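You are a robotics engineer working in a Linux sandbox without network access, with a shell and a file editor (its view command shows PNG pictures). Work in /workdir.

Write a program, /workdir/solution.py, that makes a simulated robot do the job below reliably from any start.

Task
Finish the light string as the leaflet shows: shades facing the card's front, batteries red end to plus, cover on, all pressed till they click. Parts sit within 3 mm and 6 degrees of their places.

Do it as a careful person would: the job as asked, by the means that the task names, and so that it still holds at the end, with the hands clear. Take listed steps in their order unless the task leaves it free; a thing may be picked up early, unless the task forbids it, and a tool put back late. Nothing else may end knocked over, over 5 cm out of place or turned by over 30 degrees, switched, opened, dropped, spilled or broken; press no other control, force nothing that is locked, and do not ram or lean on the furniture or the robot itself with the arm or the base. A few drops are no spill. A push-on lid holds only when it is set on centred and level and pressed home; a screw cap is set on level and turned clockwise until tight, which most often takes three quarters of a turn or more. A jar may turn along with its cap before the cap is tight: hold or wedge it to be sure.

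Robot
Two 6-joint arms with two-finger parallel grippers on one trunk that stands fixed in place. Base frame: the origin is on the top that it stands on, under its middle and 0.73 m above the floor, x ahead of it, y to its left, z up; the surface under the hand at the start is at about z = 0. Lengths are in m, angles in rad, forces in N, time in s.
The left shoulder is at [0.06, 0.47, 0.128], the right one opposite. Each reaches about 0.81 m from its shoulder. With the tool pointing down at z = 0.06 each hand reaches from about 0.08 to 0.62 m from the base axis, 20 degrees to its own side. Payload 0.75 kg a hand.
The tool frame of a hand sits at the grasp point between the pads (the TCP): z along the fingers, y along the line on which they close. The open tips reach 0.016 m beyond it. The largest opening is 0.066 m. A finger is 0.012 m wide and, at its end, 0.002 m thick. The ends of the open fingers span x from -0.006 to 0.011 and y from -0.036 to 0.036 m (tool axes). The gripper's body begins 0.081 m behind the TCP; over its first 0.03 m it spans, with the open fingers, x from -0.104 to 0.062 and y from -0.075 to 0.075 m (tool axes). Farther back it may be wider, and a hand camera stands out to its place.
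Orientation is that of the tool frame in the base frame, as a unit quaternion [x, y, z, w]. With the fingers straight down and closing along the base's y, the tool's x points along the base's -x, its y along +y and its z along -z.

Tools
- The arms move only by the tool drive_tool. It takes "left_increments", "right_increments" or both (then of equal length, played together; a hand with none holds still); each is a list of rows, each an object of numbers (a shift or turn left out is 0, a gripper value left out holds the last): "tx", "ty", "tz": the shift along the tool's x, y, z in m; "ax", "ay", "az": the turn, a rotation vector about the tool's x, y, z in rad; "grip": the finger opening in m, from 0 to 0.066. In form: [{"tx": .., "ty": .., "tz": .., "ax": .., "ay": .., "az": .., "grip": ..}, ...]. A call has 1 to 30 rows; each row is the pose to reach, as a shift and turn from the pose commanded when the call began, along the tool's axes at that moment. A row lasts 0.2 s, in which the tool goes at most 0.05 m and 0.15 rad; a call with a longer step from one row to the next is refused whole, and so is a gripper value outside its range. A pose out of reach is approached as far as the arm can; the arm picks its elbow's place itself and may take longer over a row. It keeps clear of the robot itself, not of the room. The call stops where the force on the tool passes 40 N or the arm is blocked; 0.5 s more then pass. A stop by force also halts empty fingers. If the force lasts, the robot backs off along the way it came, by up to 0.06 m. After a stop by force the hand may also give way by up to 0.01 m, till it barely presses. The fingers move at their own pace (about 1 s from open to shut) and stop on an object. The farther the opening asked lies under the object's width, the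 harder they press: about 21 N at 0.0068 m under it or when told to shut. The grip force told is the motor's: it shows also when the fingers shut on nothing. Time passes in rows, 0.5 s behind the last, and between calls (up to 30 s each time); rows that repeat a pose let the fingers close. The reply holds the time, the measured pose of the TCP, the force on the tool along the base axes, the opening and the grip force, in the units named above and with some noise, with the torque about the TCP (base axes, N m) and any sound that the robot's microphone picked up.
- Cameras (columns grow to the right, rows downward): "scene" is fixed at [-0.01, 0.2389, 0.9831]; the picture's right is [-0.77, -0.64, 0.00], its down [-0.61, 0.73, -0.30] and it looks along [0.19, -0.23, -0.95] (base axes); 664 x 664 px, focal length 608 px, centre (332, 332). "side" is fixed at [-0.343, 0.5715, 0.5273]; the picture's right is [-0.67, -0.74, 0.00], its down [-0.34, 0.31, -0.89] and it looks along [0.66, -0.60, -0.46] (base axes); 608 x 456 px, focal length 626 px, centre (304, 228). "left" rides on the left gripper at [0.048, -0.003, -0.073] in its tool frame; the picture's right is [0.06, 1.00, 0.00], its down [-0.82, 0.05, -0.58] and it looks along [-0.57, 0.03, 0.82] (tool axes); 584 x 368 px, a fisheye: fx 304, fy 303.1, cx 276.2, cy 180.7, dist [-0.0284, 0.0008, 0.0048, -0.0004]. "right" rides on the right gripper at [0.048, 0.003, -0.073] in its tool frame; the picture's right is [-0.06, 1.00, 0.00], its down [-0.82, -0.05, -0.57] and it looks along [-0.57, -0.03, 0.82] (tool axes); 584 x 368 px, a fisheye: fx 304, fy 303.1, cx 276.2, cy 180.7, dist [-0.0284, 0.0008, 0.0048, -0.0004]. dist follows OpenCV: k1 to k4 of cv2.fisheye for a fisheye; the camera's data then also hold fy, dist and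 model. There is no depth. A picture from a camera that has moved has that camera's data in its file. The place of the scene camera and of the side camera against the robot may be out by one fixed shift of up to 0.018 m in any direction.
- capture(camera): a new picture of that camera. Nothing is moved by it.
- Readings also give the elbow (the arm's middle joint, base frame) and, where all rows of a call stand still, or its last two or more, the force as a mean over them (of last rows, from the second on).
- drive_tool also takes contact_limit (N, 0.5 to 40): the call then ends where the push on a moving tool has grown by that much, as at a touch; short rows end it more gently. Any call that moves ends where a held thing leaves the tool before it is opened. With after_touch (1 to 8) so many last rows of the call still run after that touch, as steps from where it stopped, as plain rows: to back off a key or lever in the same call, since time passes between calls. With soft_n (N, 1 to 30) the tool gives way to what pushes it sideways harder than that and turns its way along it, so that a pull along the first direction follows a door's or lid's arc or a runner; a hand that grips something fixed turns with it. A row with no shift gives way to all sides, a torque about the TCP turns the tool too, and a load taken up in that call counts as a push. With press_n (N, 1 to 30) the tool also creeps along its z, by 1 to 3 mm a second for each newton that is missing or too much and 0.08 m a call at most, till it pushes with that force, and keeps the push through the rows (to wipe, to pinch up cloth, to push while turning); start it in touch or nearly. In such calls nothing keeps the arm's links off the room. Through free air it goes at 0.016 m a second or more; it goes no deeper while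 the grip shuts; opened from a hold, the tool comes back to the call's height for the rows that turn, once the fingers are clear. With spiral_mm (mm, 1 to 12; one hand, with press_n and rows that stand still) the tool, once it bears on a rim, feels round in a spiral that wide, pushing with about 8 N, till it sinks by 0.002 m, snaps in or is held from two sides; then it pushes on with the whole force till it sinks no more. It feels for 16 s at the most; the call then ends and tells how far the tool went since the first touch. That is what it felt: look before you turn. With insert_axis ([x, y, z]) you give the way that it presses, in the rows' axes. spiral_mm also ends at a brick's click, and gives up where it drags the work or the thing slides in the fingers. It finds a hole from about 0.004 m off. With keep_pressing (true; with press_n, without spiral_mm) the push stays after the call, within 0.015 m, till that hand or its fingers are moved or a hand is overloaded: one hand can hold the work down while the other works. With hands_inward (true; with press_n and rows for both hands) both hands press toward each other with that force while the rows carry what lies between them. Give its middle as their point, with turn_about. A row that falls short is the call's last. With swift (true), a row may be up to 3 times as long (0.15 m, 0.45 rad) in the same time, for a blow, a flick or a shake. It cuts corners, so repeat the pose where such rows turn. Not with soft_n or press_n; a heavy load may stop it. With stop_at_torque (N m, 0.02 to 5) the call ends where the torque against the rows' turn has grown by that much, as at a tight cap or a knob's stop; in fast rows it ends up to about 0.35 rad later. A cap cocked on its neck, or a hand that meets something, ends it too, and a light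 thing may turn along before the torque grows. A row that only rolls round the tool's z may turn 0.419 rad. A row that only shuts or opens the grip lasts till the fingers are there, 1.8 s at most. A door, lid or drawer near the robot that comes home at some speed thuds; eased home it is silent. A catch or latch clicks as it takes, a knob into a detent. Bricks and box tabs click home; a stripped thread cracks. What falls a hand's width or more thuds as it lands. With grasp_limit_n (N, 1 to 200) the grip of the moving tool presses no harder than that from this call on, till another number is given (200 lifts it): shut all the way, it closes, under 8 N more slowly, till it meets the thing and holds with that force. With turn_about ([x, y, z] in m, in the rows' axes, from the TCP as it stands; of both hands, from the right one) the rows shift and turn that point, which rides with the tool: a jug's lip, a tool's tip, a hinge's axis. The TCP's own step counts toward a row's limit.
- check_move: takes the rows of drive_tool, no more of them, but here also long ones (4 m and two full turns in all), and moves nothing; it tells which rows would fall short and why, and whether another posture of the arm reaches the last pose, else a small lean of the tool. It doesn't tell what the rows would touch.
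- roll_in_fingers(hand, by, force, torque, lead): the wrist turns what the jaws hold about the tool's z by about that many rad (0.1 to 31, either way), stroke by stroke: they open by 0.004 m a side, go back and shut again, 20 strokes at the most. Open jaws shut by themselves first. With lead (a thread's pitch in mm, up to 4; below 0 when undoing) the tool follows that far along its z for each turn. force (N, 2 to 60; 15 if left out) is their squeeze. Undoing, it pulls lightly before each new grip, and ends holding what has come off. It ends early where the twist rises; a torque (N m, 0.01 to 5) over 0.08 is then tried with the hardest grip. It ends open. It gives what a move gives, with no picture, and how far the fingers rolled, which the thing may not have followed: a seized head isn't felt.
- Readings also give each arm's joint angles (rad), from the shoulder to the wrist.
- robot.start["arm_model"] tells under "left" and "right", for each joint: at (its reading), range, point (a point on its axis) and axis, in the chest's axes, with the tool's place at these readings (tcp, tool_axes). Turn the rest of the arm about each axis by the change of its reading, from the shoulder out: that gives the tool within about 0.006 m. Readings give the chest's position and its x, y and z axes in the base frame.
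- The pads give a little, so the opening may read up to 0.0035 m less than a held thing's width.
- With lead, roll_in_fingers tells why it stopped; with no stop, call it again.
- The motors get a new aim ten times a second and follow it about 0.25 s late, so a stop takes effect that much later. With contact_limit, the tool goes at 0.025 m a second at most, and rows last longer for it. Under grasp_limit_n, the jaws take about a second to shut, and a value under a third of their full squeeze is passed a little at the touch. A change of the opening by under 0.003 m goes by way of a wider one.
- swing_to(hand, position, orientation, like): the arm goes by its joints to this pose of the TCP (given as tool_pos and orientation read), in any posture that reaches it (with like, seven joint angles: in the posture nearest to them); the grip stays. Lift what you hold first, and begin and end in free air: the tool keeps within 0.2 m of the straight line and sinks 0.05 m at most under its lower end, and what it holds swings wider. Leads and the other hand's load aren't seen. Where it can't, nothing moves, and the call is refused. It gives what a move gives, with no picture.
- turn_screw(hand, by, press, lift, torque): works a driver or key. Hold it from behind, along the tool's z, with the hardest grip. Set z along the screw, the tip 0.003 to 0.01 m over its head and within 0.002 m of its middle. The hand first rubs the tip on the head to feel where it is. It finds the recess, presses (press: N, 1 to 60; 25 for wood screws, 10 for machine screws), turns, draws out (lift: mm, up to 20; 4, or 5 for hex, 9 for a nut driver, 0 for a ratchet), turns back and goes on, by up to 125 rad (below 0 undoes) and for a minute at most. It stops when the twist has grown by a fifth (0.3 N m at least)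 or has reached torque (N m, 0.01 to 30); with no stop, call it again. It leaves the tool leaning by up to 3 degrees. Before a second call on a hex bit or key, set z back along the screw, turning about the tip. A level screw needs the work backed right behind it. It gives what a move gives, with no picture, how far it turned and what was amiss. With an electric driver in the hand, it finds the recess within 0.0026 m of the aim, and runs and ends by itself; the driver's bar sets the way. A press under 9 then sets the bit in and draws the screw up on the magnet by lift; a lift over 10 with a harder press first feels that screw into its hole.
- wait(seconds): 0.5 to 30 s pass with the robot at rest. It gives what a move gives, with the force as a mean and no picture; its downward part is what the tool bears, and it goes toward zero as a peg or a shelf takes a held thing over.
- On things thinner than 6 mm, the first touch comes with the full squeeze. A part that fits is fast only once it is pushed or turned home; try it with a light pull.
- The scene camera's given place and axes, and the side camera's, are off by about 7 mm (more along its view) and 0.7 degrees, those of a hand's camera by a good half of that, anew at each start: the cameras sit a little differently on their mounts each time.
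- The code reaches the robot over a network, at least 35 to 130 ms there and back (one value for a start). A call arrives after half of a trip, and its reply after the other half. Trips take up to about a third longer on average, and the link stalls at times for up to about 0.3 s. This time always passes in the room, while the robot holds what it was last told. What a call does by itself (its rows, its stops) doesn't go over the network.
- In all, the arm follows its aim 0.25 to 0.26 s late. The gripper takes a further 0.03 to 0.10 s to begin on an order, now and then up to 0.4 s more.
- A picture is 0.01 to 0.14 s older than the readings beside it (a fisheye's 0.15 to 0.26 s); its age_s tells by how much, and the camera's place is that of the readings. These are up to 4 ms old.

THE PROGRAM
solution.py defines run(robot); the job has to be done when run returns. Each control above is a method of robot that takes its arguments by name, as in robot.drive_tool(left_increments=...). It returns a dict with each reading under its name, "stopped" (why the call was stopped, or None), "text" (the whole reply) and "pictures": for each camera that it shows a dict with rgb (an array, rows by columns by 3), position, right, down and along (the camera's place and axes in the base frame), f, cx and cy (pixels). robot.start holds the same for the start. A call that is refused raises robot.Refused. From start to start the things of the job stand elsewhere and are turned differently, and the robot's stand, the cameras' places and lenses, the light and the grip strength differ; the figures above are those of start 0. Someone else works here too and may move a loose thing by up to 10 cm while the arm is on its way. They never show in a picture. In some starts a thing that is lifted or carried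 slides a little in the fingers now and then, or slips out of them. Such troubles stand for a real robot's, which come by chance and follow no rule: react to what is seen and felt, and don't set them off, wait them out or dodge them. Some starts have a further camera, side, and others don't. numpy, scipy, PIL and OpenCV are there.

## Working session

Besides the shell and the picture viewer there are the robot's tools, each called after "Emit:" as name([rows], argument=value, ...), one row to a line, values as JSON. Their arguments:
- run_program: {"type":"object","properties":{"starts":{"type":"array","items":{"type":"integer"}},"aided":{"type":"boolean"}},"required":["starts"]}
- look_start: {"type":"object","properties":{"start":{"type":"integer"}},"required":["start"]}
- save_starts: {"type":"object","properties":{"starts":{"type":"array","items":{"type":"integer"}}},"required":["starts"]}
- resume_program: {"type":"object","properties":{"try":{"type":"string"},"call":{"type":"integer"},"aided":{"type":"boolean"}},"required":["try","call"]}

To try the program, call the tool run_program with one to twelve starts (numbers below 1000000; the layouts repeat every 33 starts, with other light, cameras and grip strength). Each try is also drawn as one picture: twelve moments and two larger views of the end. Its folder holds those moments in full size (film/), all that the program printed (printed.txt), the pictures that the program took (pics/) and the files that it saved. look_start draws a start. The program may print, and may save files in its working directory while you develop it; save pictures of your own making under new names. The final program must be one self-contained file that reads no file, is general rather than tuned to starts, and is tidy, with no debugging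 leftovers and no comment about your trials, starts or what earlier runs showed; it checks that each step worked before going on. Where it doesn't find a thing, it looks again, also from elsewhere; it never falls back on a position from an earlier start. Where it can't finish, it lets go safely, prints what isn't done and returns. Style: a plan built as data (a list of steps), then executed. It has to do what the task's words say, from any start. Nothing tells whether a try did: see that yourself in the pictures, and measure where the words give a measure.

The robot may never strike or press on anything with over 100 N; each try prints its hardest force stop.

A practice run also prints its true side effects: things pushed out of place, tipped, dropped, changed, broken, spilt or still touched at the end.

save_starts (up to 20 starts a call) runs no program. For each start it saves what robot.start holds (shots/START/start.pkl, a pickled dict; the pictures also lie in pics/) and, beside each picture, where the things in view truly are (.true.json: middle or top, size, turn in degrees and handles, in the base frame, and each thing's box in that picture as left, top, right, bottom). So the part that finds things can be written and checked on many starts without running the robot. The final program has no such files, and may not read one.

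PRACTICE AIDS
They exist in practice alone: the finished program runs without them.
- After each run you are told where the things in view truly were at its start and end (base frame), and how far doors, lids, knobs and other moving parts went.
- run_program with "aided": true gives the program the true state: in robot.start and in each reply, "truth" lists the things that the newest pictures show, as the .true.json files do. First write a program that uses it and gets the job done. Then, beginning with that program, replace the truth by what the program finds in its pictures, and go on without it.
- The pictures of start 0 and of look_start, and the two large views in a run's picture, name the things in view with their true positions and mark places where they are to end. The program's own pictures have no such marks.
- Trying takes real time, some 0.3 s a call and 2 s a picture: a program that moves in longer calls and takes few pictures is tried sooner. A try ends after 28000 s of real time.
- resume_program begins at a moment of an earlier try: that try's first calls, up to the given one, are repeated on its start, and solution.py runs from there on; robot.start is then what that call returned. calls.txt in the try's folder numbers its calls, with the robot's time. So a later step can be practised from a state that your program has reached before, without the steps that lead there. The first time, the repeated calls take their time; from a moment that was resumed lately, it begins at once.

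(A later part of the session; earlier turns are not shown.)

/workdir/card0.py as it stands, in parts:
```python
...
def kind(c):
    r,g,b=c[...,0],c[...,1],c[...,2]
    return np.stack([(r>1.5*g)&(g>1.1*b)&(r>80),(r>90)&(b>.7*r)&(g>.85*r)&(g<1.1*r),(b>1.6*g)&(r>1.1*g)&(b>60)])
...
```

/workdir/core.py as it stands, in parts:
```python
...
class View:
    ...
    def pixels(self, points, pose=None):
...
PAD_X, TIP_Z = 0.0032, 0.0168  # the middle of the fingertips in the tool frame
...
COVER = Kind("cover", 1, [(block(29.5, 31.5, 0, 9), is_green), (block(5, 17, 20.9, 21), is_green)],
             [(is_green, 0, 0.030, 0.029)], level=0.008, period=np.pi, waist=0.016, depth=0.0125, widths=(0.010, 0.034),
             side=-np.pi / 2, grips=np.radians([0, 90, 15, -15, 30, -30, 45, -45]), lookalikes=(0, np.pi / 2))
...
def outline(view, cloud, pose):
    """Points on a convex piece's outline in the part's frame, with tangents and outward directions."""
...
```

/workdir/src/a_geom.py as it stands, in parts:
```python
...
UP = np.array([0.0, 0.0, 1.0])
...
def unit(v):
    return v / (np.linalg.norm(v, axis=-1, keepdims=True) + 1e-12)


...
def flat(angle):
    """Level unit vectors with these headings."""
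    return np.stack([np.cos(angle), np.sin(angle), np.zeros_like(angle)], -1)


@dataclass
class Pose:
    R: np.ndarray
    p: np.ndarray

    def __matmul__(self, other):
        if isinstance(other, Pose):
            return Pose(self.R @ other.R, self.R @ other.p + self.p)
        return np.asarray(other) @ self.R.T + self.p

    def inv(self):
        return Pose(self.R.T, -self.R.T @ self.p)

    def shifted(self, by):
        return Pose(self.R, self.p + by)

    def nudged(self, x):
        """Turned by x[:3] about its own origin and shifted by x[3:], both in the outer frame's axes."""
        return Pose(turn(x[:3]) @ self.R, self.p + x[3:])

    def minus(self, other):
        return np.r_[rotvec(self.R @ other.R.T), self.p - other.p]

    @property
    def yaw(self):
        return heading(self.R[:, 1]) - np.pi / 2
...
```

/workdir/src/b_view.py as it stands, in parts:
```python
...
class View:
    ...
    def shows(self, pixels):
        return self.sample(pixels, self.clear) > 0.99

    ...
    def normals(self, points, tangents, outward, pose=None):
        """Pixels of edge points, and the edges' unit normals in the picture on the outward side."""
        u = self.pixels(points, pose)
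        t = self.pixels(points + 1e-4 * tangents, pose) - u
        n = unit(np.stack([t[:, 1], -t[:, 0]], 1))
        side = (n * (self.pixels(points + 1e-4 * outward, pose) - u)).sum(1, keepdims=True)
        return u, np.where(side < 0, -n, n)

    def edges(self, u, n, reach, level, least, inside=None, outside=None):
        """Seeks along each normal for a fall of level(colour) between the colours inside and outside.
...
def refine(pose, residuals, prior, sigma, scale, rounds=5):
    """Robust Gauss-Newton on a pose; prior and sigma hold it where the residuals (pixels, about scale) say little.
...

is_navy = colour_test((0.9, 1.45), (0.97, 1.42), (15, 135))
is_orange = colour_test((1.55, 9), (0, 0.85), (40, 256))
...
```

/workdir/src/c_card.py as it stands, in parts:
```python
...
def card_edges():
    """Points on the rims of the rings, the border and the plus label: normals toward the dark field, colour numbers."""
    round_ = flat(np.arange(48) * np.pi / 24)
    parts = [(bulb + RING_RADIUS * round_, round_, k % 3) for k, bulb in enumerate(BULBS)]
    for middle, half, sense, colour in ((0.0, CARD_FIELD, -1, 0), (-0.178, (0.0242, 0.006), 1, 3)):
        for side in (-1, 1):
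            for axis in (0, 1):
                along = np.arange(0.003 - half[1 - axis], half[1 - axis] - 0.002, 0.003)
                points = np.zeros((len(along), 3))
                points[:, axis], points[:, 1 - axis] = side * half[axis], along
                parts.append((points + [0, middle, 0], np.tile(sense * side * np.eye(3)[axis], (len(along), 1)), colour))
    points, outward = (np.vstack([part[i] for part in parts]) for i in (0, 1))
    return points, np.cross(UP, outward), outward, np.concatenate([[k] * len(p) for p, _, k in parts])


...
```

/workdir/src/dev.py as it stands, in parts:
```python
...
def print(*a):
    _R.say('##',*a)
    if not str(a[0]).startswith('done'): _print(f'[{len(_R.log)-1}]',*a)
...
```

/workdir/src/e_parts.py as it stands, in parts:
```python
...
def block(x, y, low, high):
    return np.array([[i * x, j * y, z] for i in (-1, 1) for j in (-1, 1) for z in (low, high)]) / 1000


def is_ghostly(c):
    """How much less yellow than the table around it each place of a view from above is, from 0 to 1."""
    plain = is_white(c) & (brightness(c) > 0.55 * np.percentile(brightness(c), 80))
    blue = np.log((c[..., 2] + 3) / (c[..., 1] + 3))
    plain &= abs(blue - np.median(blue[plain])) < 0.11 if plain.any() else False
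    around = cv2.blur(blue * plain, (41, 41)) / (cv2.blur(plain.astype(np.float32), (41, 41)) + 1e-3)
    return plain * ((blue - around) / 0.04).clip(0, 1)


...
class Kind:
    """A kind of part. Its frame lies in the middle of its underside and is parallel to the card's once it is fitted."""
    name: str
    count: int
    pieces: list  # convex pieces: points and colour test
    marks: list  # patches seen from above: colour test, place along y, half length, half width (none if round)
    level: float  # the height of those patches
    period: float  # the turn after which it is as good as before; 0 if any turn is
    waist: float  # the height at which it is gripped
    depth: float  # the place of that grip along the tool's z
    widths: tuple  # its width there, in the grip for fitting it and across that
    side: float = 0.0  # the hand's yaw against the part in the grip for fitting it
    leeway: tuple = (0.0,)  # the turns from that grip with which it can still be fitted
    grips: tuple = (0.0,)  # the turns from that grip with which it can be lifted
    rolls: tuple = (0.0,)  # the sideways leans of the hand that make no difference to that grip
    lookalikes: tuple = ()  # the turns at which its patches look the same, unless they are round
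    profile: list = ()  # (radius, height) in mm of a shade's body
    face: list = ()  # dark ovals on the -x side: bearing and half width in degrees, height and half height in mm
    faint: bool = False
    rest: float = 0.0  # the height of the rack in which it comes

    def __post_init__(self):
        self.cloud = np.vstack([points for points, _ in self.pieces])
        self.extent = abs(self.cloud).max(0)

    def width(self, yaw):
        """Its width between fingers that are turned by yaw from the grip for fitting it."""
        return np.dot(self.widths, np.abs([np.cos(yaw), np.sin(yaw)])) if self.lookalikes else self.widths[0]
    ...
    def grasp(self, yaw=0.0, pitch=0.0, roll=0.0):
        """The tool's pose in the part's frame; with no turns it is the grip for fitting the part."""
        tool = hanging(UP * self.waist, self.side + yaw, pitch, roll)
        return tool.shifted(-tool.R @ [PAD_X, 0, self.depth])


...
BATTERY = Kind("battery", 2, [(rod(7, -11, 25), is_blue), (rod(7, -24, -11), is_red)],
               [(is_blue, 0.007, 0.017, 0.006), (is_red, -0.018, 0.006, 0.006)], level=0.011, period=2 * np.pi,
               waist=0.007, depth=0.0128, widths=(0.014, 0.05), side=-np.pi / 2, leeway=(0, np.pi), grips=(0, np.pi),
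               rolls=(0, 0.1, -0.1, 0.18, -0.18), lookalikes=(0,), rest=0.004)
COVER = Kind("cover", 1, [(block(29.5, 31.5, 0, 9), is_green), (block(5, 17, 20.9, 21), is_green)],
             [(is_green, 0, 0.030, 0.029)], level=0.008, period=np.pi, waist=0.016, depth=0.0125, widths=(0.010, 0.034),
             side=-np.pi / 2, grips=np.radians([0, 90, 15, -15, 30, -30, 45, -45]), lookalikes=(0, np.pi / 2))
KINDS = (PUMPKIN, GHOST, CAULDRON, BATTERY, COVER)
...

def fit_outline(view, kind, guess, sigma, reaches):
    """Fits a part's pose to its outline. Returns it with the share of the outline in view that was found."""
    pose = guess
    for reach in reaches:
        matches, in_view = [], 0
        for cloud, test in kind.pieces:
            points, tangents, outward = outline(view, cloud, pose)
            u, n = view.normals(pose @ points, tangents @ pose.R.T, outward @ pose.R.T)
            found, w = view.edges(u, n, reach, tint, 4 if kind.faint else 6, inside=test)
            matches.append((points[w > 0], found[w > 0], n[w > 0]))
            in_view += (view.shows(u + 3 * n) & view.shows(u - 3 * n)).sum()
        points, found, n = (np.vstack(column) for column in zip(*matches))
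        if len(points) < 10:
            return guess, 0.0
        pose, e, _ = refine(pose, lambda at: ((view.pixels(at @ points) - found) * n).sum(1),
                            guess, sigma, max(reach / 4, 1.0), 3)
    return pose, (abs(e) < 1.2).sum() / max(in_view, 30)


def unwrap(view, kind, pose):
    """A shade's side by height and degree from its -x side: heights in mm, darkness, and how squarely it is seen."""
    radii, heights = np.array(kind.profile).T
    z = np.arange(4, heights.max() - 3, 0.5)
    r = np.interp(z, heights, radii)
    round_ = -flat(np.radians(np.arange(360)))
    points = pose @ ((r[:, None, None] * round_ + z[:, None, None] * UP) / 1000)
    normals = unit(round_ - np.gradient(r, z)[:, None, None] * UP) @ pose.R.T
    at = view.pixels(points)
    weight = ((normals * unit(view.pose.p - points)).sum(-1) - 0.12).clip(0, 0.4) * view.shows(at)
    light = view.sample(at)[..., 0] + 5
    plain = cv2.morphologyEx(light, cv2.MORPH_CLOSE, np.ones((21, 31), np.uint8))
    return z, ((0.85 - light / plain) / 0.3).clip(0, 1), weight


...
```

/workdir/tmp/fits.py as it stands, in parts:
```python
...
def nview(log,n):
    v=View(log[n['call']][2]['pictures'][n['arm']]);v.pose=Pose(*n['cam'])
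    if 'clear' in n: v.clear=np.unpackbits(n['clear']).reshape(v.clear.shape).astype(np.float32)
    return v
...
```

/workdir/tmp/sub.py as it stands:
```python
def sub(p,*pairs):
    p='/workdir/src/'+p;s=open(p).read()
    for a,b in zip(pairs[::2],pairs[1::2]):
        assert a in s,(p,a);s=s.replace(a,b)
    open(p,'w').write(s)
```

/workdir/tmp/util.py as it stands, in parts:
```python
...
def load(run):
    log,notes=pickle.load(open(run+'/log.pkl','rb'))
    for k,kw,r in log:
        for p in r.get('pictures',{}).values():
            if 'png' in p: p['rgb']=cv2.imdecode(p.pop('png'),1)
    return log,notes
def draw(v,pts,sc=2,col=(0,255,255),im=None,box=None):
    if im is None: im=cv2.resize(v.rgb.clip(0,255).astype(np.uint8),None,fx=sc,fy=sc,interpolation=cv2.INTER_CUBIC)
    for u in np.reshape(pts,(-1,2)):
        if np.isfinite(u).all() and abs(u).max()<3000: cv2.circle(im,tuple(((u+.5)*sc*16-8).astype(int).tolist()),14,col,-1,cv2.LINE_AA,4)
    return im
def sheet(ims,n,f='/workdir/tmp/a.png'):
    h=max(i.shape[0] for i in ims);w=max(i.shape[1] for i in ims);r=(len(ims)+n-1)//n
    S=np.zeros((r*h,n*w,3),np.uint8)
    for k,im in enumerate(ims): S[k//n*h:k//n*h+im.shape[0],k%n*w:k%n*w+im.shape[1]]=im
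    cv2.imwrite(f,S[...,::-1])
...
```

View /workdir/tmp/a.png

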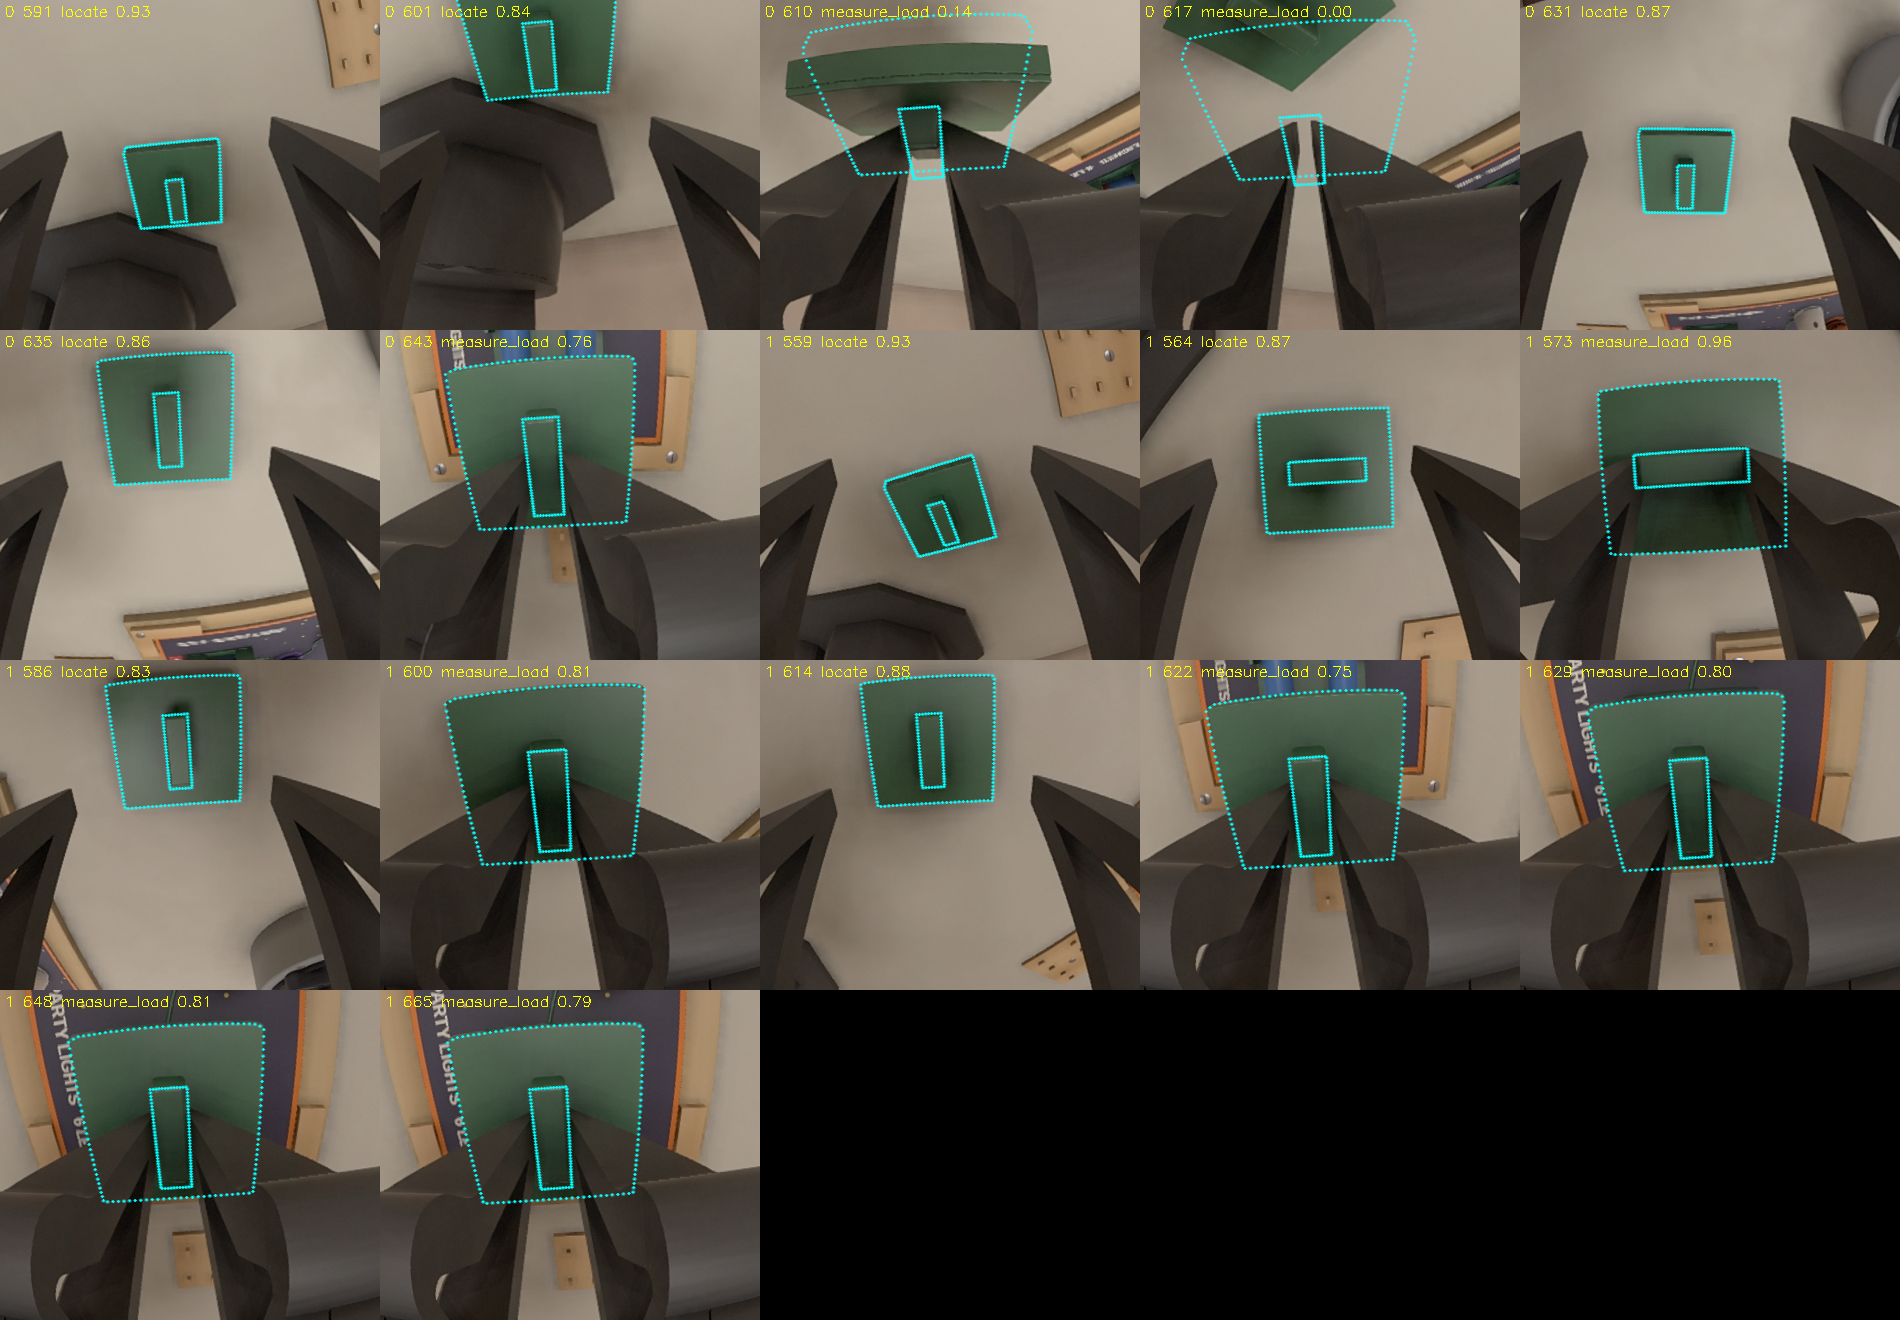

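```bash
cd /workdir; cat > tmp/slides.py <<'E'
import sys,re,glob
for d in sorted(g for a in sys.argv[1:] for g in glob.glob(f'/workdir/runs/{a}*')):
    out=[]
    for l in open(d+'/trace.txt'):
        m=re.match(r'\[(\d+)\]\s+fit measure_load (\w+) share (\S+) moved \[(.*?)\]',l)
        if m:
            v=[float(x) for x in m[4].split()]
            if abs(v[5])>2.5 or abs(v[3])>3 or abs(v[1])>80 or float(m[3])<.4: out.append(f'{m[1]}:{m[2][:3]} s{m[3]} p{v[1]:.0f} x{v[3]} z{v[5]}')
        if 'left the tool' in l and '##' in l: out.append(l.split()[0]+'DROP')
    print(d[-12:],' | '.join(out))
E
python3 tmp/slides.py 011 013; python3 - <<'E'
exec(open('/workdir/tmp/util.py').read())
log,notes=load('runs/013_start1')
for i in list(range(630,644))+list(range(704,718)):
    k,kw,r=log[i]
    if k=='drive_tool':
        R=Rotation.from_quat(r['right_orientation']).as_matrix()
        print(i,(np.array(r['right_tool_pos'])+R[:,2]*TIP_Z)*1000,np.array(r['right_force']))
E
python3 - <<'E'
import sys
__name__='x'
exec(open('/workdir/tmp/fits.py').read())
log,notes=load('runs/013_start1')
ims=[]
for n in notes:
    if n['t']=='fit' and n['kind']=='cover' and n['call'] in (723,629):
        v=nview(log,n);k=COVER;p=Pose(*n['pose'])
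        pts=np.vstack([p@outline(v,cl,p)[0] for cl,_ in k.pieces])
        for P in (pts[:0],pts[::2]):
            im=draw(v,v.pixels(P),3);im=im[30:800,480:1250] if n['call']==629 else im[330:800,620:1100]
            ims.append((255*(im/255)**.6).astype(np.uint8))
sheet(ims,2)
E
```

```text
s/011_start1 26:pum s0.73 p-84 x-0.7 z-1.1 | 91:pum s0.65 p-80 x-0.5 z-2.8 | 143:gho s0.93 p10 x-2.7 z3.7
s/011_start2 23:pum s0.76 p-80 x0.2 z-2.9 | 175:gho s1.00 p28 x0.5 z2.6 | 227:cau s0.87 p-17 x1.2 z3.1
s/011_start3 25:pum s0.68 p-73 x-1.2 z-3.4 | 68:pum s0.72 p-79 x1.0 z-3.0 | 172:gho s0.93 p25 x2.6 z5.3 | 294:cau s0.69 p-12 x-0.1 z2.6
s/011_start4 29:pum s0.56 p-65 x-1.2 z-3.5
s/013_start0 [450]DROP | 472:bat s0.63 p-85 x-1.2 z1.4 | 610:cov s0.14 p-6 x1.5 z1.6 | 617:cov s0.00 p0 x0.0 z0.0 | [619]DROP | 643:cov s0.76 p18 x0.0 z6.6 | [644]DROP
s/013_start1 324:cau s0.80 p-5 x-0.3 z-2.9
/013_start10 212:gho s0.92 p-14 x-0.1 z4.0
/013_start19 200:gho s0.96 p-30 x-0.1 z2.7
s/013_start2 237:cau s0.88 p3 x0.5 z-2.7 | 415:bat s0.53 p-53 x-5.2 z3.5 | 418:bat s0.64 p-55 x-2.2 z2.6 | 511:bat s0.29 p7 x1.8 z-2.6 | 518:bat s0.35 p30 x-6.5 z8.5 | 557:bat s0.19 p-11 x1.5 z-1.8 | 564:bat s0.28 p8 x-5.1 z5.3 | 578:bat s0.00 p0 x0.0 z0.0 | 584:bat s0.00 p0 x0.0 z0.0
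s/013_start3 393:bat s0.61 p-101 x-4.6 z4.7 | 474:bat s0.52 p160 x1.4 z-0.7 | 492:bat s0.16 p11 x0.6 z-5.1 | 499:bat s0.39 p46 x-2.9 z-4.3 | 524:bat s0.68 p20 x2.2 z-2.6 | 542:bat s0.32 p5 x-0.7 z0.6 | 549:bat s0.19 p23 x-5.3 z6.7 | 563:bat s0.00 p0 x0.0 z0.0 | 570:bat s0.00 p0 x0.0 z0.0
630 [ 278.84 -106.21   42.18] [ 2.6  4.8 -0.4]
631 [ 280.33 -106.42   43.97] [ 2.1  4.5 -0.5]
632 [ 280.31 -106.54   44.07] [ 2.3  3.8 -1. ]
633 [ 281.83 -106.52   44.78] [ 2.3  3.6 -1.9]
634 [ 280.27 -107.82   45.07] [ 1.4  2.1 -1.1]
635 [ 280.55 -104.25   44.56] [-3.1 -4.8 -0.2]
636 [ 282.48 -105.41   45.28] [-3.  -4.  -0.2]
637 [ 282.61 -106.53   42.69] [-0.2 -0.1  2.1]
638 [ 281.98 -106.76   41.29] [0.1 1.5 1.8]
639 [ 281.93 -107.16   38.38] [1.1 0.6 1.4]
640 [ 281.03 -105.52   36.37] [0.5 1.3 2.5]
641 [ 281.03 -105.67   36.27] [0.7 0.  4.3]
642 [ 281.03 -105.77   36.27] [0.4 1.  6.1]
643 [ 281.26 -105.34   35.17] [0.4 1.9 6.5]
704 [ 280.08 -108.44   43.83] [ 0.9  4.  -1.7]
705 [ 279.98 -107.95   44.53] [3.  6.1 0.2]
706 [ 279.31 -106.98   44.42] [-0.1 -0.1  1.5]
707 [ 279.74 -109.74   42.93] [-2.  -2.1  1.1]
708 [ 279.94 -109.1    41.63] [-0.9 -1.2  1.7]
709 [ 281.15 -107.27   41.33] [ 0.2 -0.4  1.8]
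710 [ 280.93 -107.85   39.23] [0.  0.  2.5]
711 [ 280.51 -108.47   36.83] [0.4 0.2 2. ]
712 [ 280.3  -107.93   35.83] [0.5 1.4 2.3]
713 [ 279.51 -107.68   34.72] [-0.6 -0.1  2.7]
714 [ 280.01 -108.48   31.82] [0.6 0.2 2.9]
715 [ 280.21 -108.18   30.42] [ 0.  -1.5  3.6]
716 [ 280.23 -107.75   29.62] [ 0.6 -0.6  6.5]
717 [ 280.63 -107.85   28.62] [0.4 0.3 7.6]
```

View /workdir/tmp/a.png

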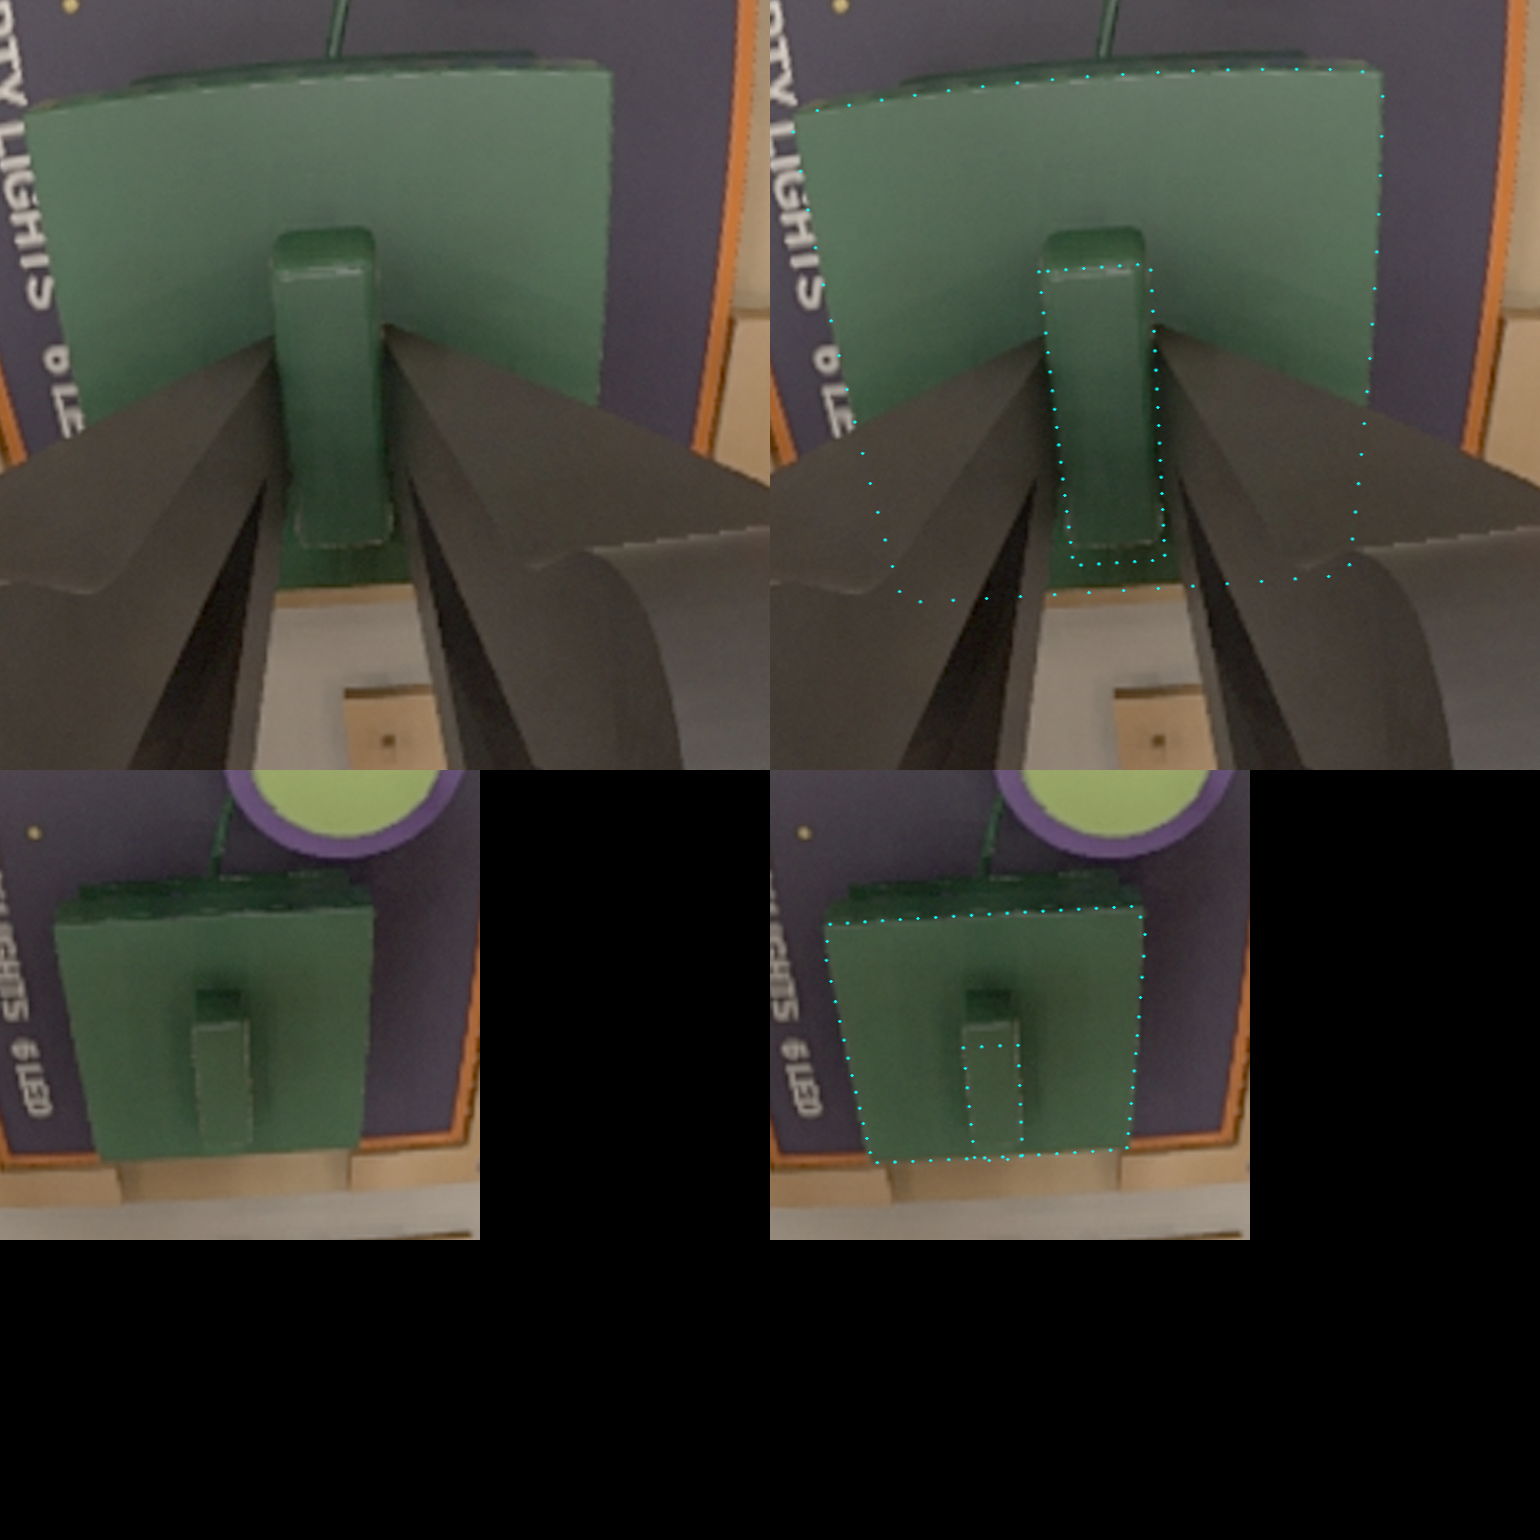

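```bash
cd /workdir; python3 - <<'E'
exec(open('/workdir/tmp/sub.py').read())
sub('a_geom.py','''@dataclass
class Pose:''','''def rectangle(half, step):
    """Points along the sides of a level rectangle, and their outward directions."""
    points, outward = [], []
    for axis, side in product((0, 1), (-1, 1)):
        for along in np.arange(step - half[1 - axis], half[1 - axis] - step / 2, step):
            outward.append(side * np.eye(3)[axis])
            points.append(half[axis] * outward[-1] + along * np.eye(3)[1 - axis])
    return np.array(points), np.array(outward)


@dataclass
class Pose:''')
s=open('src/c_card.py').read()
a=s.index('        for side in (-1, 1):');b=s.index('    points, outward = (np.vstack')
s=s[:a]+'''        points, outward = rectangle(half, 0.003)
        parts.append((points + [0, middle, 0], sense * outward, colour))
'''+s[b:]
open('src/c_card.py','w').write(s)
sub('b_view.py','''is_navy = ''','''def unless(test):
    return lambda c: ~test(c)


is_navy = ''')
sub('e_parts.py','''def is_ghostly(c):''','''@dataclass
class Edge:
    """Points on an edge of a part, with tests for the colours on its two sides."""
    points: np.ndarray
    tangents: np.ndarray
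    outward: np.ndarray
    inside: object
    outside: object = None
    facing: bool = False  # whether it counts only where its outward side faces the camera


def rim(x, y, z, facing):
    """The edge round a level rectangle of the cover, in mm."""
    points, outward = rectangle((x, y), 2.0)
    return Edge((points + UP * z) / 1000, np.cross(UP, outward), outward, is_green, is_green, facing)


def band(radius, y, sense, inside, outside):
    """The upper part of a circle round the battery, in mm."""
    round_ = flat(np.linspace(0.8, np.pi - 0.8, 15))[:, [0, 2, 1]]
    outward = np.tile([0, sense, 0], (len(round_), 1))
    return Edge((radius * round_ + [0, y, 7]) / 1000, np.cross(round_, outward), outward, inside, outside)


def is_ghostly(c):''',
'''    pieces: list  # convex pieces: points and colour test
''','''    pieces: list  # convex pieces: points and colour test
''',
'''    faint: bool = False
''','''    seams: list = ()  # edges that are not on the pieces' outlines
    faint: bool = False  # whether it stands out little from the table
    glossy: bool = False  # whether sheen makes it look narrower than it is
''',
'''rest=0.004)''','''rest=0.004, glossy=True,
               seams=[band(6.3, 25, 1, is_blue, unless(is_blue)), band(7, -11, -1, is_blue, is_red),
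                      band(6.8, -24, -1, is_red, unless(is_red))])''',
'''[(block(29.5, 31.5, 0, 9), is_green), (block(5, 17, 20.9, 21), is_green)]''','''[(block(29.5, 31.5, 0, 9), is_green), (block(5, 16, 20.9, 21), None)]''',
'''widths=(0.010, 0.034)''','''widths=(0.010, 0.032)''',
'''lookalikes=(0, np.pi / 2))''','''lookalikes=(0, np.pi / 2),
             seams=[rim(29.5, 31.5, 9, True), rim(5, 16, 9, True), rim(4.7, 15.7, 20.8, False)])''')
s=open('src/e_parts.py').read()
a=s.index('def fit_outline(');b=s.index('def unwrap(')
s=s[:a]+'''def edges_shown(view, kind, pose):
    """The edges of a part that a camera can see: the outlines of its pieces, and its seams."""
    eye = pose.inv() @ view.pose.p
    for cloud, test in kind.pieces:
        if test:
            points, tangents, outward = outline(view, cloud, pose)
            edge = Edge(points, tangents, outward, test, unless(test) if kind.seams else None)
            yield edge, (abs(tangents[:, 1]) > 0.95) & (np.arange(len(points)) % 2 == 0) | (not kind.glossy), kind.glossy
    for edge in kind.seams:
        yield edge, ((edge.outward * unit(eye - edge.points)).sum(1) > 0.3) | (not edge.facing), False


def fit_outline(view, kind, guess, sigma, reaches):
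    """Fits a part's pose to its edges. Returns it with the share of the edges in view that was found."""
    pose = guess
    for reach in reaches:
        matches, in_view = [], 0
        for edge, used, blurred in edges_shown(view, kind, pose):
            u, n = view.normals(pose @ edge.points, edge.tangents @ pose.R.T, edge.outward @ pose.R.T)
            found, w = view.edges(u, n, reach + 2 * blurred, tint, 4 if kind.faint else 6, edge.inside, edge.outside)
            matches.append([column[used & (w > 0)] for column in (edge.points, found, n, np.full(len(u), blurred))])
            in_view += (used & view.shows(u + 3 * n) & view.shows(u - 3 * n)).sum()
        points, found, n, blurred = (np.concatenate(column) for column in zip(*matches))
        if len(points) < 10:
            return guess, 0.0

        def residuals(at):
            e = ((view.pixels(at @ points) - found) * n).sum(1)
            return np.where(blurred, 0.4 * (e - e @ blurred / max(blurred.sum(), 1)), e)

        pose, e, _ = refine(pose, residuals, guess, sigma, max(reach / 4, 1.0), 3)
    return pose, (abs(e) < 1.2).sum() / max(in_view, 30)


'''+s[b:]
open('src/e_parts.py','w').write(s)
E
./build.sh exp/none.py; cat > tmp/refit.py <<'E'
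import sys
__name__='x'
exec(open('/workdir/tmp/fits.py').read())
SIG={'measure_load':([0.01, 0.03, 0.01, 0.003, 0.001, 0.003], (16, 8, 4, 2, 2)),'locate':([0.003, 0.003, 0.1, 0.01, 0.01, 0.002], (16, 8, 4, 2, 2)),'inspect':([0.02, 0.02, 0.05, 0.002, 0.002, 0.004], (12, 6, 3, 2, 2))}
def show(v,k,p,label,sc=2,half=170):
    pts=np.vstack([p@e.points[u] for e,u,_ in edges_shown(v,k,p)])
    im=draw(v,v.pixels(pts),sc);u=(v.pixels(p@k.cloud.mean(0))*sc).astype(int).clip(0,[584*sc,368*sc])
    im=np.pad(im,((half,half),(half,half),(0,0)))[u[1]:u[1]+2*half,u[0]:u[0]+2*half].copy()
    im=(255*(im/255)**.7).astype(np.uint8)
    cv2.putText(im,label,(4,16),0,.5,(255,255,0),1);return im
def each(runs,kind,by):
    for run in sorted(g for a in runs for g in glob.glob(f'/workdir/runs/{a}*')):
        log,notes=load(run)
        for n in notes:
            if n['t']=='fit' and n['kind']==kind and n['by']==by: yield run[-11:],n,nview(log,n)
E
python3 - <<'E'
exec(open('/workdir/tmp/refit.py').read())
for by in ('measure_load','locate','inspect'):
  for run,n,v in each(['013'],'battery',by):
    if n['share']<.45 and by!='inspect' or (run[-1] in '23' and n['call']>465): continue
    g=BATTERY.grasp().inv() if by=='measure_load' else Pose(*n['guess'])
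    p,s=fit_outline(v,BATTERY,g,*SIG[by])
    print(by[:4],run,n['call'],'%.2f'%s,(p.minus(g)*1000).round(1),(p.p*1000).round(1))
E
```

```text
meas /013_start0 472 1.00 [ -0.  -61.3  -4.7   1.   -0.5  -1.4] [ 4.2 -0.5 18.4]
meas /013_start0 476 0.98 [ -0.1 -65.   -2.8   0.9  -0.4  -1.3] [ 4.1 -0.4 18.5]
meas /013_start0 536 0.95 [ -0.  -56.5  -4.6  -0.5  -0.4  -1.5] [ 2.7 -0.4 18.3]
meas /013_start0 540 1.00 [  0.  -53.3  -6.7  -0.4  -0.4  -1.7] [ 2.8 -0.4 18.1]
meas /013_start1 435 0.98 [  0.  -53.5  -4.5  -0.1  -0.3   0.5] [ 3.1 -0.3 20.3]
meas /013_start1 440 0.98 [ -0.1 -53.4  -3.1  -0.1  -0.3   0.4] [ 3.1 -0.3 20.2]
meas /013_start1 501 0.94 [ -0.2 -50.3  -0.7  -1.3  -0.3   0.8] [ 1.9 -0.3 20.6]
meas /013_start1 510 1.00 [ -0.2 -52.4  -1.3  -1.4  -0.3   0.9] [ 1.8 -0.3 20.7]
meas 013_start10 389 0.98 [ -0.2 -51.9  -0.9  -0.1  -0.4  -0.8] [ 3.1 -0.4 19. ]
meas 013_start10 397 0.98 [ -0.2 -50.5  -1.8  -0.1  -0.3  -0.8] [ 3.1 -0.3 19. ]
meas 013_start19 513 0.94 [ -0.1 -57.3  -2.9  -0.6  -0.3  -0.4] [ 2.6 -0.3 19.4]
meas 013_start19 516 0.95 [ -0.1 -57.1  -2.8  -0.6  -0.3  -0.3] [ 2.6 -0.3 19.5]
meas 013_start19 576 0.82 [ -0.1 -10.2  -1.3   3.1  -0.1  -4.7] [ 6.3 -0.1 15.1]
meas 013_start19 585 1.00 [ -0.1 -48.4  -0.4  -0.7  -0.2  -0.1] [ 2.5 -0.2 19.7]
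meas /013_start2 415 0.93 [ -0.2 -45.8  -0.3  -1.7  -0.3  -0.7] [ 1.5 -0.3 19.1]
meas /013_start2 418 1.03 [ -0.1 -44.1  -1.8  -1.6  -0.3  -0.7] [ 1.6 -0.3 19.1]
meas /013_start3 393 0.92 [ -0.1 -52.   -1.5  -0.1  -0.3  -0.6] [ 3.1 -0.3 19.2]
meas /013_start3 397 0.97 [ -0.2 -54.6  -0.3  -0.2  -0.3  -0.5] [ 3.  -0.3 19.3]
meas /013_start3 457 0.75 [ -0.1 -55.1  -1.2   0.3  -0.3  -0.3] [ 3.5 -0.3 19.5]
meas /013_start3 462 0.87 [-0.2  4.9 -3.7  0.4 -0.3  1. ] [ 3.6 -0.3 20.8]
loca /013_start0 441 0.94 [-0.3 -0.   7.3  0.6  1.7 -1.4] [ 300.2 -276.1    2.6]
loca /013_start0 445 0.99 [-0.6 -0.  -4.1 -0.4 -0.2  0.3] [ 300.5 -276.4    2.1]
loca /013_start0 455 0.96 [-0.3 -0.   3.3  0.5  6.6  0.2] [ 338.2 -275.2    4.2]
loca /013_start0 459 0.90 [-0.4 -0.  -4.2 -0.8  5.9 -1.7] [ 337.3 -276.8    1.1]
loca /013_start0 524 0.84 [-0.3  0.   2.9  3.  -0.  -1.9] [ 300.7 -275.8    2.1]
loca /013_start0 528 0.99 [-0.6 -0.  -3.3 -1.7 -0.2  0.6] [ 299.4 -276.1    2.2]
loca /013_start1 421 0.96 [-0.3  0.  -3.1  0.3  1.8 -1.4] [ 289.8 -243.1    2.6]
loca /013_start1 425 1.00 [-0.7  0.  -3.6 -2.5 -0.2  1. ] [ 287.9 -243.5    2.9]
loca /013_start1 489 0.95 [-0.2  0.  -3.7  0.4  5.8  0.2] [ 327.9 -243.1    4.2]
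loca /013_start1 493 1.00 [-0.5  0.  -0.6  0.5 -0.2 -0. ] [ 328.3 -244.1    2.9]
loca 013_start10 374 0.96 [-0.3 -0.   6.7  2.3  0.6 -0.8] [ 301.9 -289.     3.2]
loca 013_start10 378 1.00 [-0.6 -0.  -6.3 -1.6 -0.6  0.7] [ 301.  -289.6    3.1]
loca 013_start10 439 0.95 [-0.3 -0.   5.6  0.7  6.1  0.5] [ 340.3 -287.5    4.5]
loca 013_start19 495 0.90 [ -0.2   0.  -13.6   1.7   1.3  -0.8] [ 248.3 -230.6    3.2]
loca 013_start19 499 1.00 [-0.7  0.  -5.3 -1.6 -0.4  1.6] [ 248.1 -231.5    3. ]
loca 013_start19 563 0.92 [-0.2  0.  -6.1 -0.   5.6  0.2] [ 286.6 -230.3    4.2]
loca 013_start19 567 0.99 [-0.5  0.  -1.1  0.3  0.1 -0.1] [ 286.9 -231.     2.9]
loca /013_start2 397 0.94 [ -0.3   0.  -10.7  -1.3   1.2  -1.5] [ 284.2 -281.7    2.5]
loca /013_start2 401 0.99 [-0.5  0.  -5.7 -1.7  0.2  0.5] [ 283.1 -281.6    2.5]
loca /013_start3 379 0.91 [-0.2 -0.   0.5  1.8  0.9 -1.2] [ 278.9 -290.7    2.8]
loca /013_start3 383 0.99 [-0.6  0.  -5.  -1.7 -0.6  0.4] [ 277.8 -291.3    2.4]
loca /013_start3 445 0.91 [-0.3  0.  -3.8 -0.   7.2  0.3] [ 317.1 -290.4    4.3]
loca /013_start3 449 0.99 [-0.5  0.  -0.7 -0.2  7.5 -1. ] [ 316.8 -291.3    2.5]
insp /013_start0 518 0.94 [ 19.2  -0.2 -22.2  -0.   -1.8  -2.8] [ 301.4 -140.    11.7]
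insp /013_start0 588 0.97 [ 20.8  -0.6 -38.1  -0.1  -2.1  -3.2] [ 271.3 -140.5   11.3]
insp /013_start1 486 0.90 [  2.5  -0.2 -10.2  -0.2  -1.   -1.5] [ 291.9 -106.4   13. ]
insp /013_start1 556 0.94 [ 3.  -0.2 -4.4 -0.3 -1.1 -1.5] [ 261.9 -106.4   13. ]
insp 013_start10 436 0.94 [ 6.2 -0.1 14.2 -0.3 -1.3 -1.5] [ 302.5 -151.3   13. ]
insp 013_start19 558 0.42 [ 23.9  -0.3 -17.8   0.2  -0.6  -5.3] [251.3 -93.1   9.2]
insp 013_start19 600 0.40 [  8.3   0.  -14.1   0.2  -0.8  -0.8] [251.3 -93.2  13.7]
insp /013_start2 463 0.41 [ 36.3  -0.6 -14.7   0.8  -0.9  -7.4] [ 288.6 -144.6    7.1]
insp /013_start3 440 0.48 [ 27.5  -0.3 -63.6   1.7  -0.8  -5.9] [ 283.3 -153.     8.6]
```

```bash
cd /workdir; python3 - <<'E'
exec(open('/workdir/tmp/refit.py').read())
D={by:[(n,v) for run,n,v in each(['013'],'battery',by) if n['share']>.55 and not (run[-1] in '23' and n['call']>465) and n['call'] not in (576,459,449)] for by in ('measure_load','locate','inspect')}
for yb,ym,yr in ((25,-11,-24),(25,-11.5,-24),(25,-11,-23.5),(25,-11.5,-23.5),(24.5,-11.5,-23.5),(24.7,-11.3,-23.7)):
    BATTERY.seams=[band(6.3,yb,1,is_blue,unless(is_blue)),band(7,ym,-1,is_blue,is_red),band(6.8,yr,-1,is_red,unless(is_red))]
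    out=[]
    for by in D:
        r=[]
        for n,v in D[by]:
            g=BATTERY.grasp().inv() if by=='measure_load' else Pose(*n['guess'])
            p,s=fit_outline(v,BATTERY,g,*SIG[by]);d=p.minus(g)*1000
            r.append([d[1],d[3],d[5],s] if by=='measure_load' else [p.p[2]*1000] if by=='locate' else [d[0],d[4],d[5]])
        out+=[np.mean(r,0),np.std(r,0).round(1)]
    print(yb,ym,yr,*out)
E
```

```text
25 -11 -24 [-50.25  -0.29  -0.38   0.96] [14.5  0.7  0.8  0.1] [2.93] [0.6] [10.36 -1.45 -2.12] [8.  0.4 0.8]
25 -11.5 -24 [-82.79  -1.17   0.97   0.96] [14.   0.7  0.9  0.1] [2.97] [0.5] [11.09 -1.55 -2.32] [8.3 0.5 0.9]
25 -11 -23.5 [-77.74  -0.84  -0.05   0.96] [14.4  0.7  0.9  0.1] [4.08] [0.5] [ 5.53 -1.24 -1.58] [7.9 0.5 0.9]
25 -11.5 -23.5 [-66.88  -0.57  -0.44   0.74] [24.   0.6  1.1  0.1] [4.45] [0.3] [ 6.07 -1.21 -1.53] [8.1 0.5 1. ]
24.5 -11.5 -23.5 [-88.77  -0.45  -0.33   0.81] [12.4  0.6  0.9  0.1] [4.93] [1.3] [-1.12 -0.68 -1.12] [8.2 0.5 1. ]
24.7 -11.3 -23.7 [-82.28  -0.62  -0.01   0.97] [14.2  0.7  0.9  0.1] [4.33] [0.5] [ 3.93 -1.05 -1.65] [8.3 0.5 0.9]
```

```bash
cd /workdir; python3 - <<'E'
exec(open('/workdir/tmp/refit.py').read())
D={by:[(n,v) for run,n,v in each(['013'],'battery',by) if n['share']>.55 and not (run[-1] in '23' and n['call']>465) and n['call'] not in (576,459,449,462)] for by in ('measure_load','locate','inspect')}
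for yb,ym,yr in ((25,-10,-23.5),(25,-10.2,-24),(24.5,-10.3,-23.7),(24.5,-10.2,-23.5),(24.7,-10,-23.5)):
    BATTERY.seams=[band(6.3,yb,1,is_blue,unless(is_blue)),band(7,ym,-1,is_blue,is_red),band(6.8,yr,-1,is_red,unless(is_red))]
    out=[]
    for by in D:
        r=[]
        for n,v in D[by]:
            g=BATTERY.grasp().inv() if by=='measure_load' else Pose(*n['guess'])
            p,s=fit_outline(v,BATTERY,g,*SIG[by]);d=p.minus(g)*1000
            r.append([d[1],d[3],d[5],s] if by=='measure_load' else [p.p[2]*1000] if by=='locate' else [d[0],d[4],d[5]])
        out+=[np.mean(r,0),np.std(r,0).round(1)]
    print(yb,ym,yr,*out)
ims=[]
for by in ('measure_load','locate','inspect'):
  for run,n,v in each(['013'],'cover',by):
    if by=='locate' and n['share']<.7: 
        p,s=fit_outline(v,COVER,Pose(*n['guess']),*SIG[by]);print('   wrong',round(s,2));continue
    g=Pose(*n['guess'])
    p,s=fit_outline(v,COVER,g,*SIG[by])
    print(by[:4],run,n['call'],'%.2f'%s,(p.minus(g)*1000).round(1),(p.p*1000).round(1))
    if n['call'] in (629,723,591,601,643,586): ims.append(show(v,COVER,p,str(n['call']),2,280))
sheet(ims,3)
E
```

```text
25 -10 -23.5 [ 0.84  1.38 -3.52  0.96] [3.3 0.7 0.8 0. ] [4.67] [0.7] [ 6.25 -0.76 -0.71] [8.3 0.4 0.7]
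25 -10.2 -24 [15.63  1.64 -3.44  0.95] [3.4 0.7 0.8 0.1] [3.58] [0.7] [11.86 -0.94 -1.25] [8.  0.3 0.6]
24.5 -10.3 -23.7 [-1.98  1.91 -3.85  0.96] [3.4 0.7 0.8 0. ] [5.41] [0.7] [ 1.19 -0.3  -0.51] [8.1 0.4 0.7]
24.5 -10.2 -23.5 [-6.37  1.86 -3.97  0.96] [3.5 0.7 0.8 0. ] [5.86] [0.7] [-0.98 -0.22 -0.26] [8.3 0.4 0.7]
24.7 -10 -23.5 [ 7.16  1.98 -4.25  0.95] [3.6 0.7 0.7 0. ] [5.5] [0.7] [ 2.72 -0.38 -0.33] [8.6 0.4 0.7]
meas /013_start0 610 0.00 [0. 0. 0. 0. 0. 0.] [10.  0. 27.]
meas /013_start0 617 0.00 [0. 0. 0. 0. 0. 0.] [10.  0. 27.]
meas /013_start0 643 0.87 [ -1.5 -11.8  -1.4   0.2  -0.2   6.5] [ 3.4 -0.2 35. ]
meas /013_start1 573 0.91 [-1.  -8.   0.5  0.3 -0.   0.9] [-3.2 -0.  27.9]
meas /013_start1 600 0.74 [12.8  9.  -4.5  2.1 -0.2 -0.9] [ 5.3 -0.2 27.6]
meas /013_start1 622 0.86 [-1.7  7.2 -2.5  0.1 -0.2 -1.1] [ 3.3 -0.2 27.4]
meas /013_start1 629 0.71 [ -5.5 -31.6   1.6   0.1  -0.   -0.3] [ 3.3 -0.2 27.3]
meas /013_start1 648 0.84 [ -6.7 -41.8   3.9   0.5  -0.1  -0.4] [ 2.7 -0.2 27.4]
meas /013_start1 665 0.86 [ -2.9 -30.3   5.4   0.6  -0.3  -0.6] [ 2.4 -0.5 27.3]
meas /013_start1 683 0.88 [ -3.2 -43.5   6.3   0.3  -0.1  -0.3] [ 2.1 -0.5 27.3]
meas /013_start1 700 0.93 [ -9.8 -48.6   6.5   0.1  -0.   -0.2] [ 1.7 -0.4 27.3]
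loca /013_start0 591 0.96 [-1.5  0.5 44.8  0.5 -1.2 -1.6] [ 162.1 -351.1   -1.6]
   wrong 0.61
loca /013_start0 601 0.86 [ 0.1  0.  -1.2  0.6  1.5  0.7] [ 162.7 -349.9   -1.2]
   wrong 0.6
loca /013_start0 631 0.92 [-1.3  0.2 26.3  3.  -1.  -2. ] [  58.7 -148.9   -2. ]
   wrong 0.6
loca /013_start0 635 0.96 [-1.1  0.7 -1.1 -0.1  0.3  0.2] [  58.6 -148.6   -1.8]
   wrong 0.58
loca /013_start1 559 0.96 [-1.2 -1.4 -1.8  0.2 -2.9 -1.6] [ 177.7 -319.7   -1.6]
   wrong 0.6
loca /013_start1 564 0.96 [0.3 0.  1.8 0.4 2.3 0.7] [ 178.1 -317.7   -1.1]
   wrong 0.58
loca /013_start1 586 0.84 [-2.5  1.8  1.4  0.5 -1.7 -1.6] [  99.4 -183.2   -1.6]
   wrong 0.55
loca /013_start1 614 0.98 [  0.8  -0.1 -10.6  -1.5   0.4  -1.4] [  78.2 -179.2   -1.4]
   wrong 0.53
insp /013_start1 723 0.76 [ 1.7  1.2 -0.8 -0.1  0.1 -0.1] [ 277.  -105.3   22.4]
```

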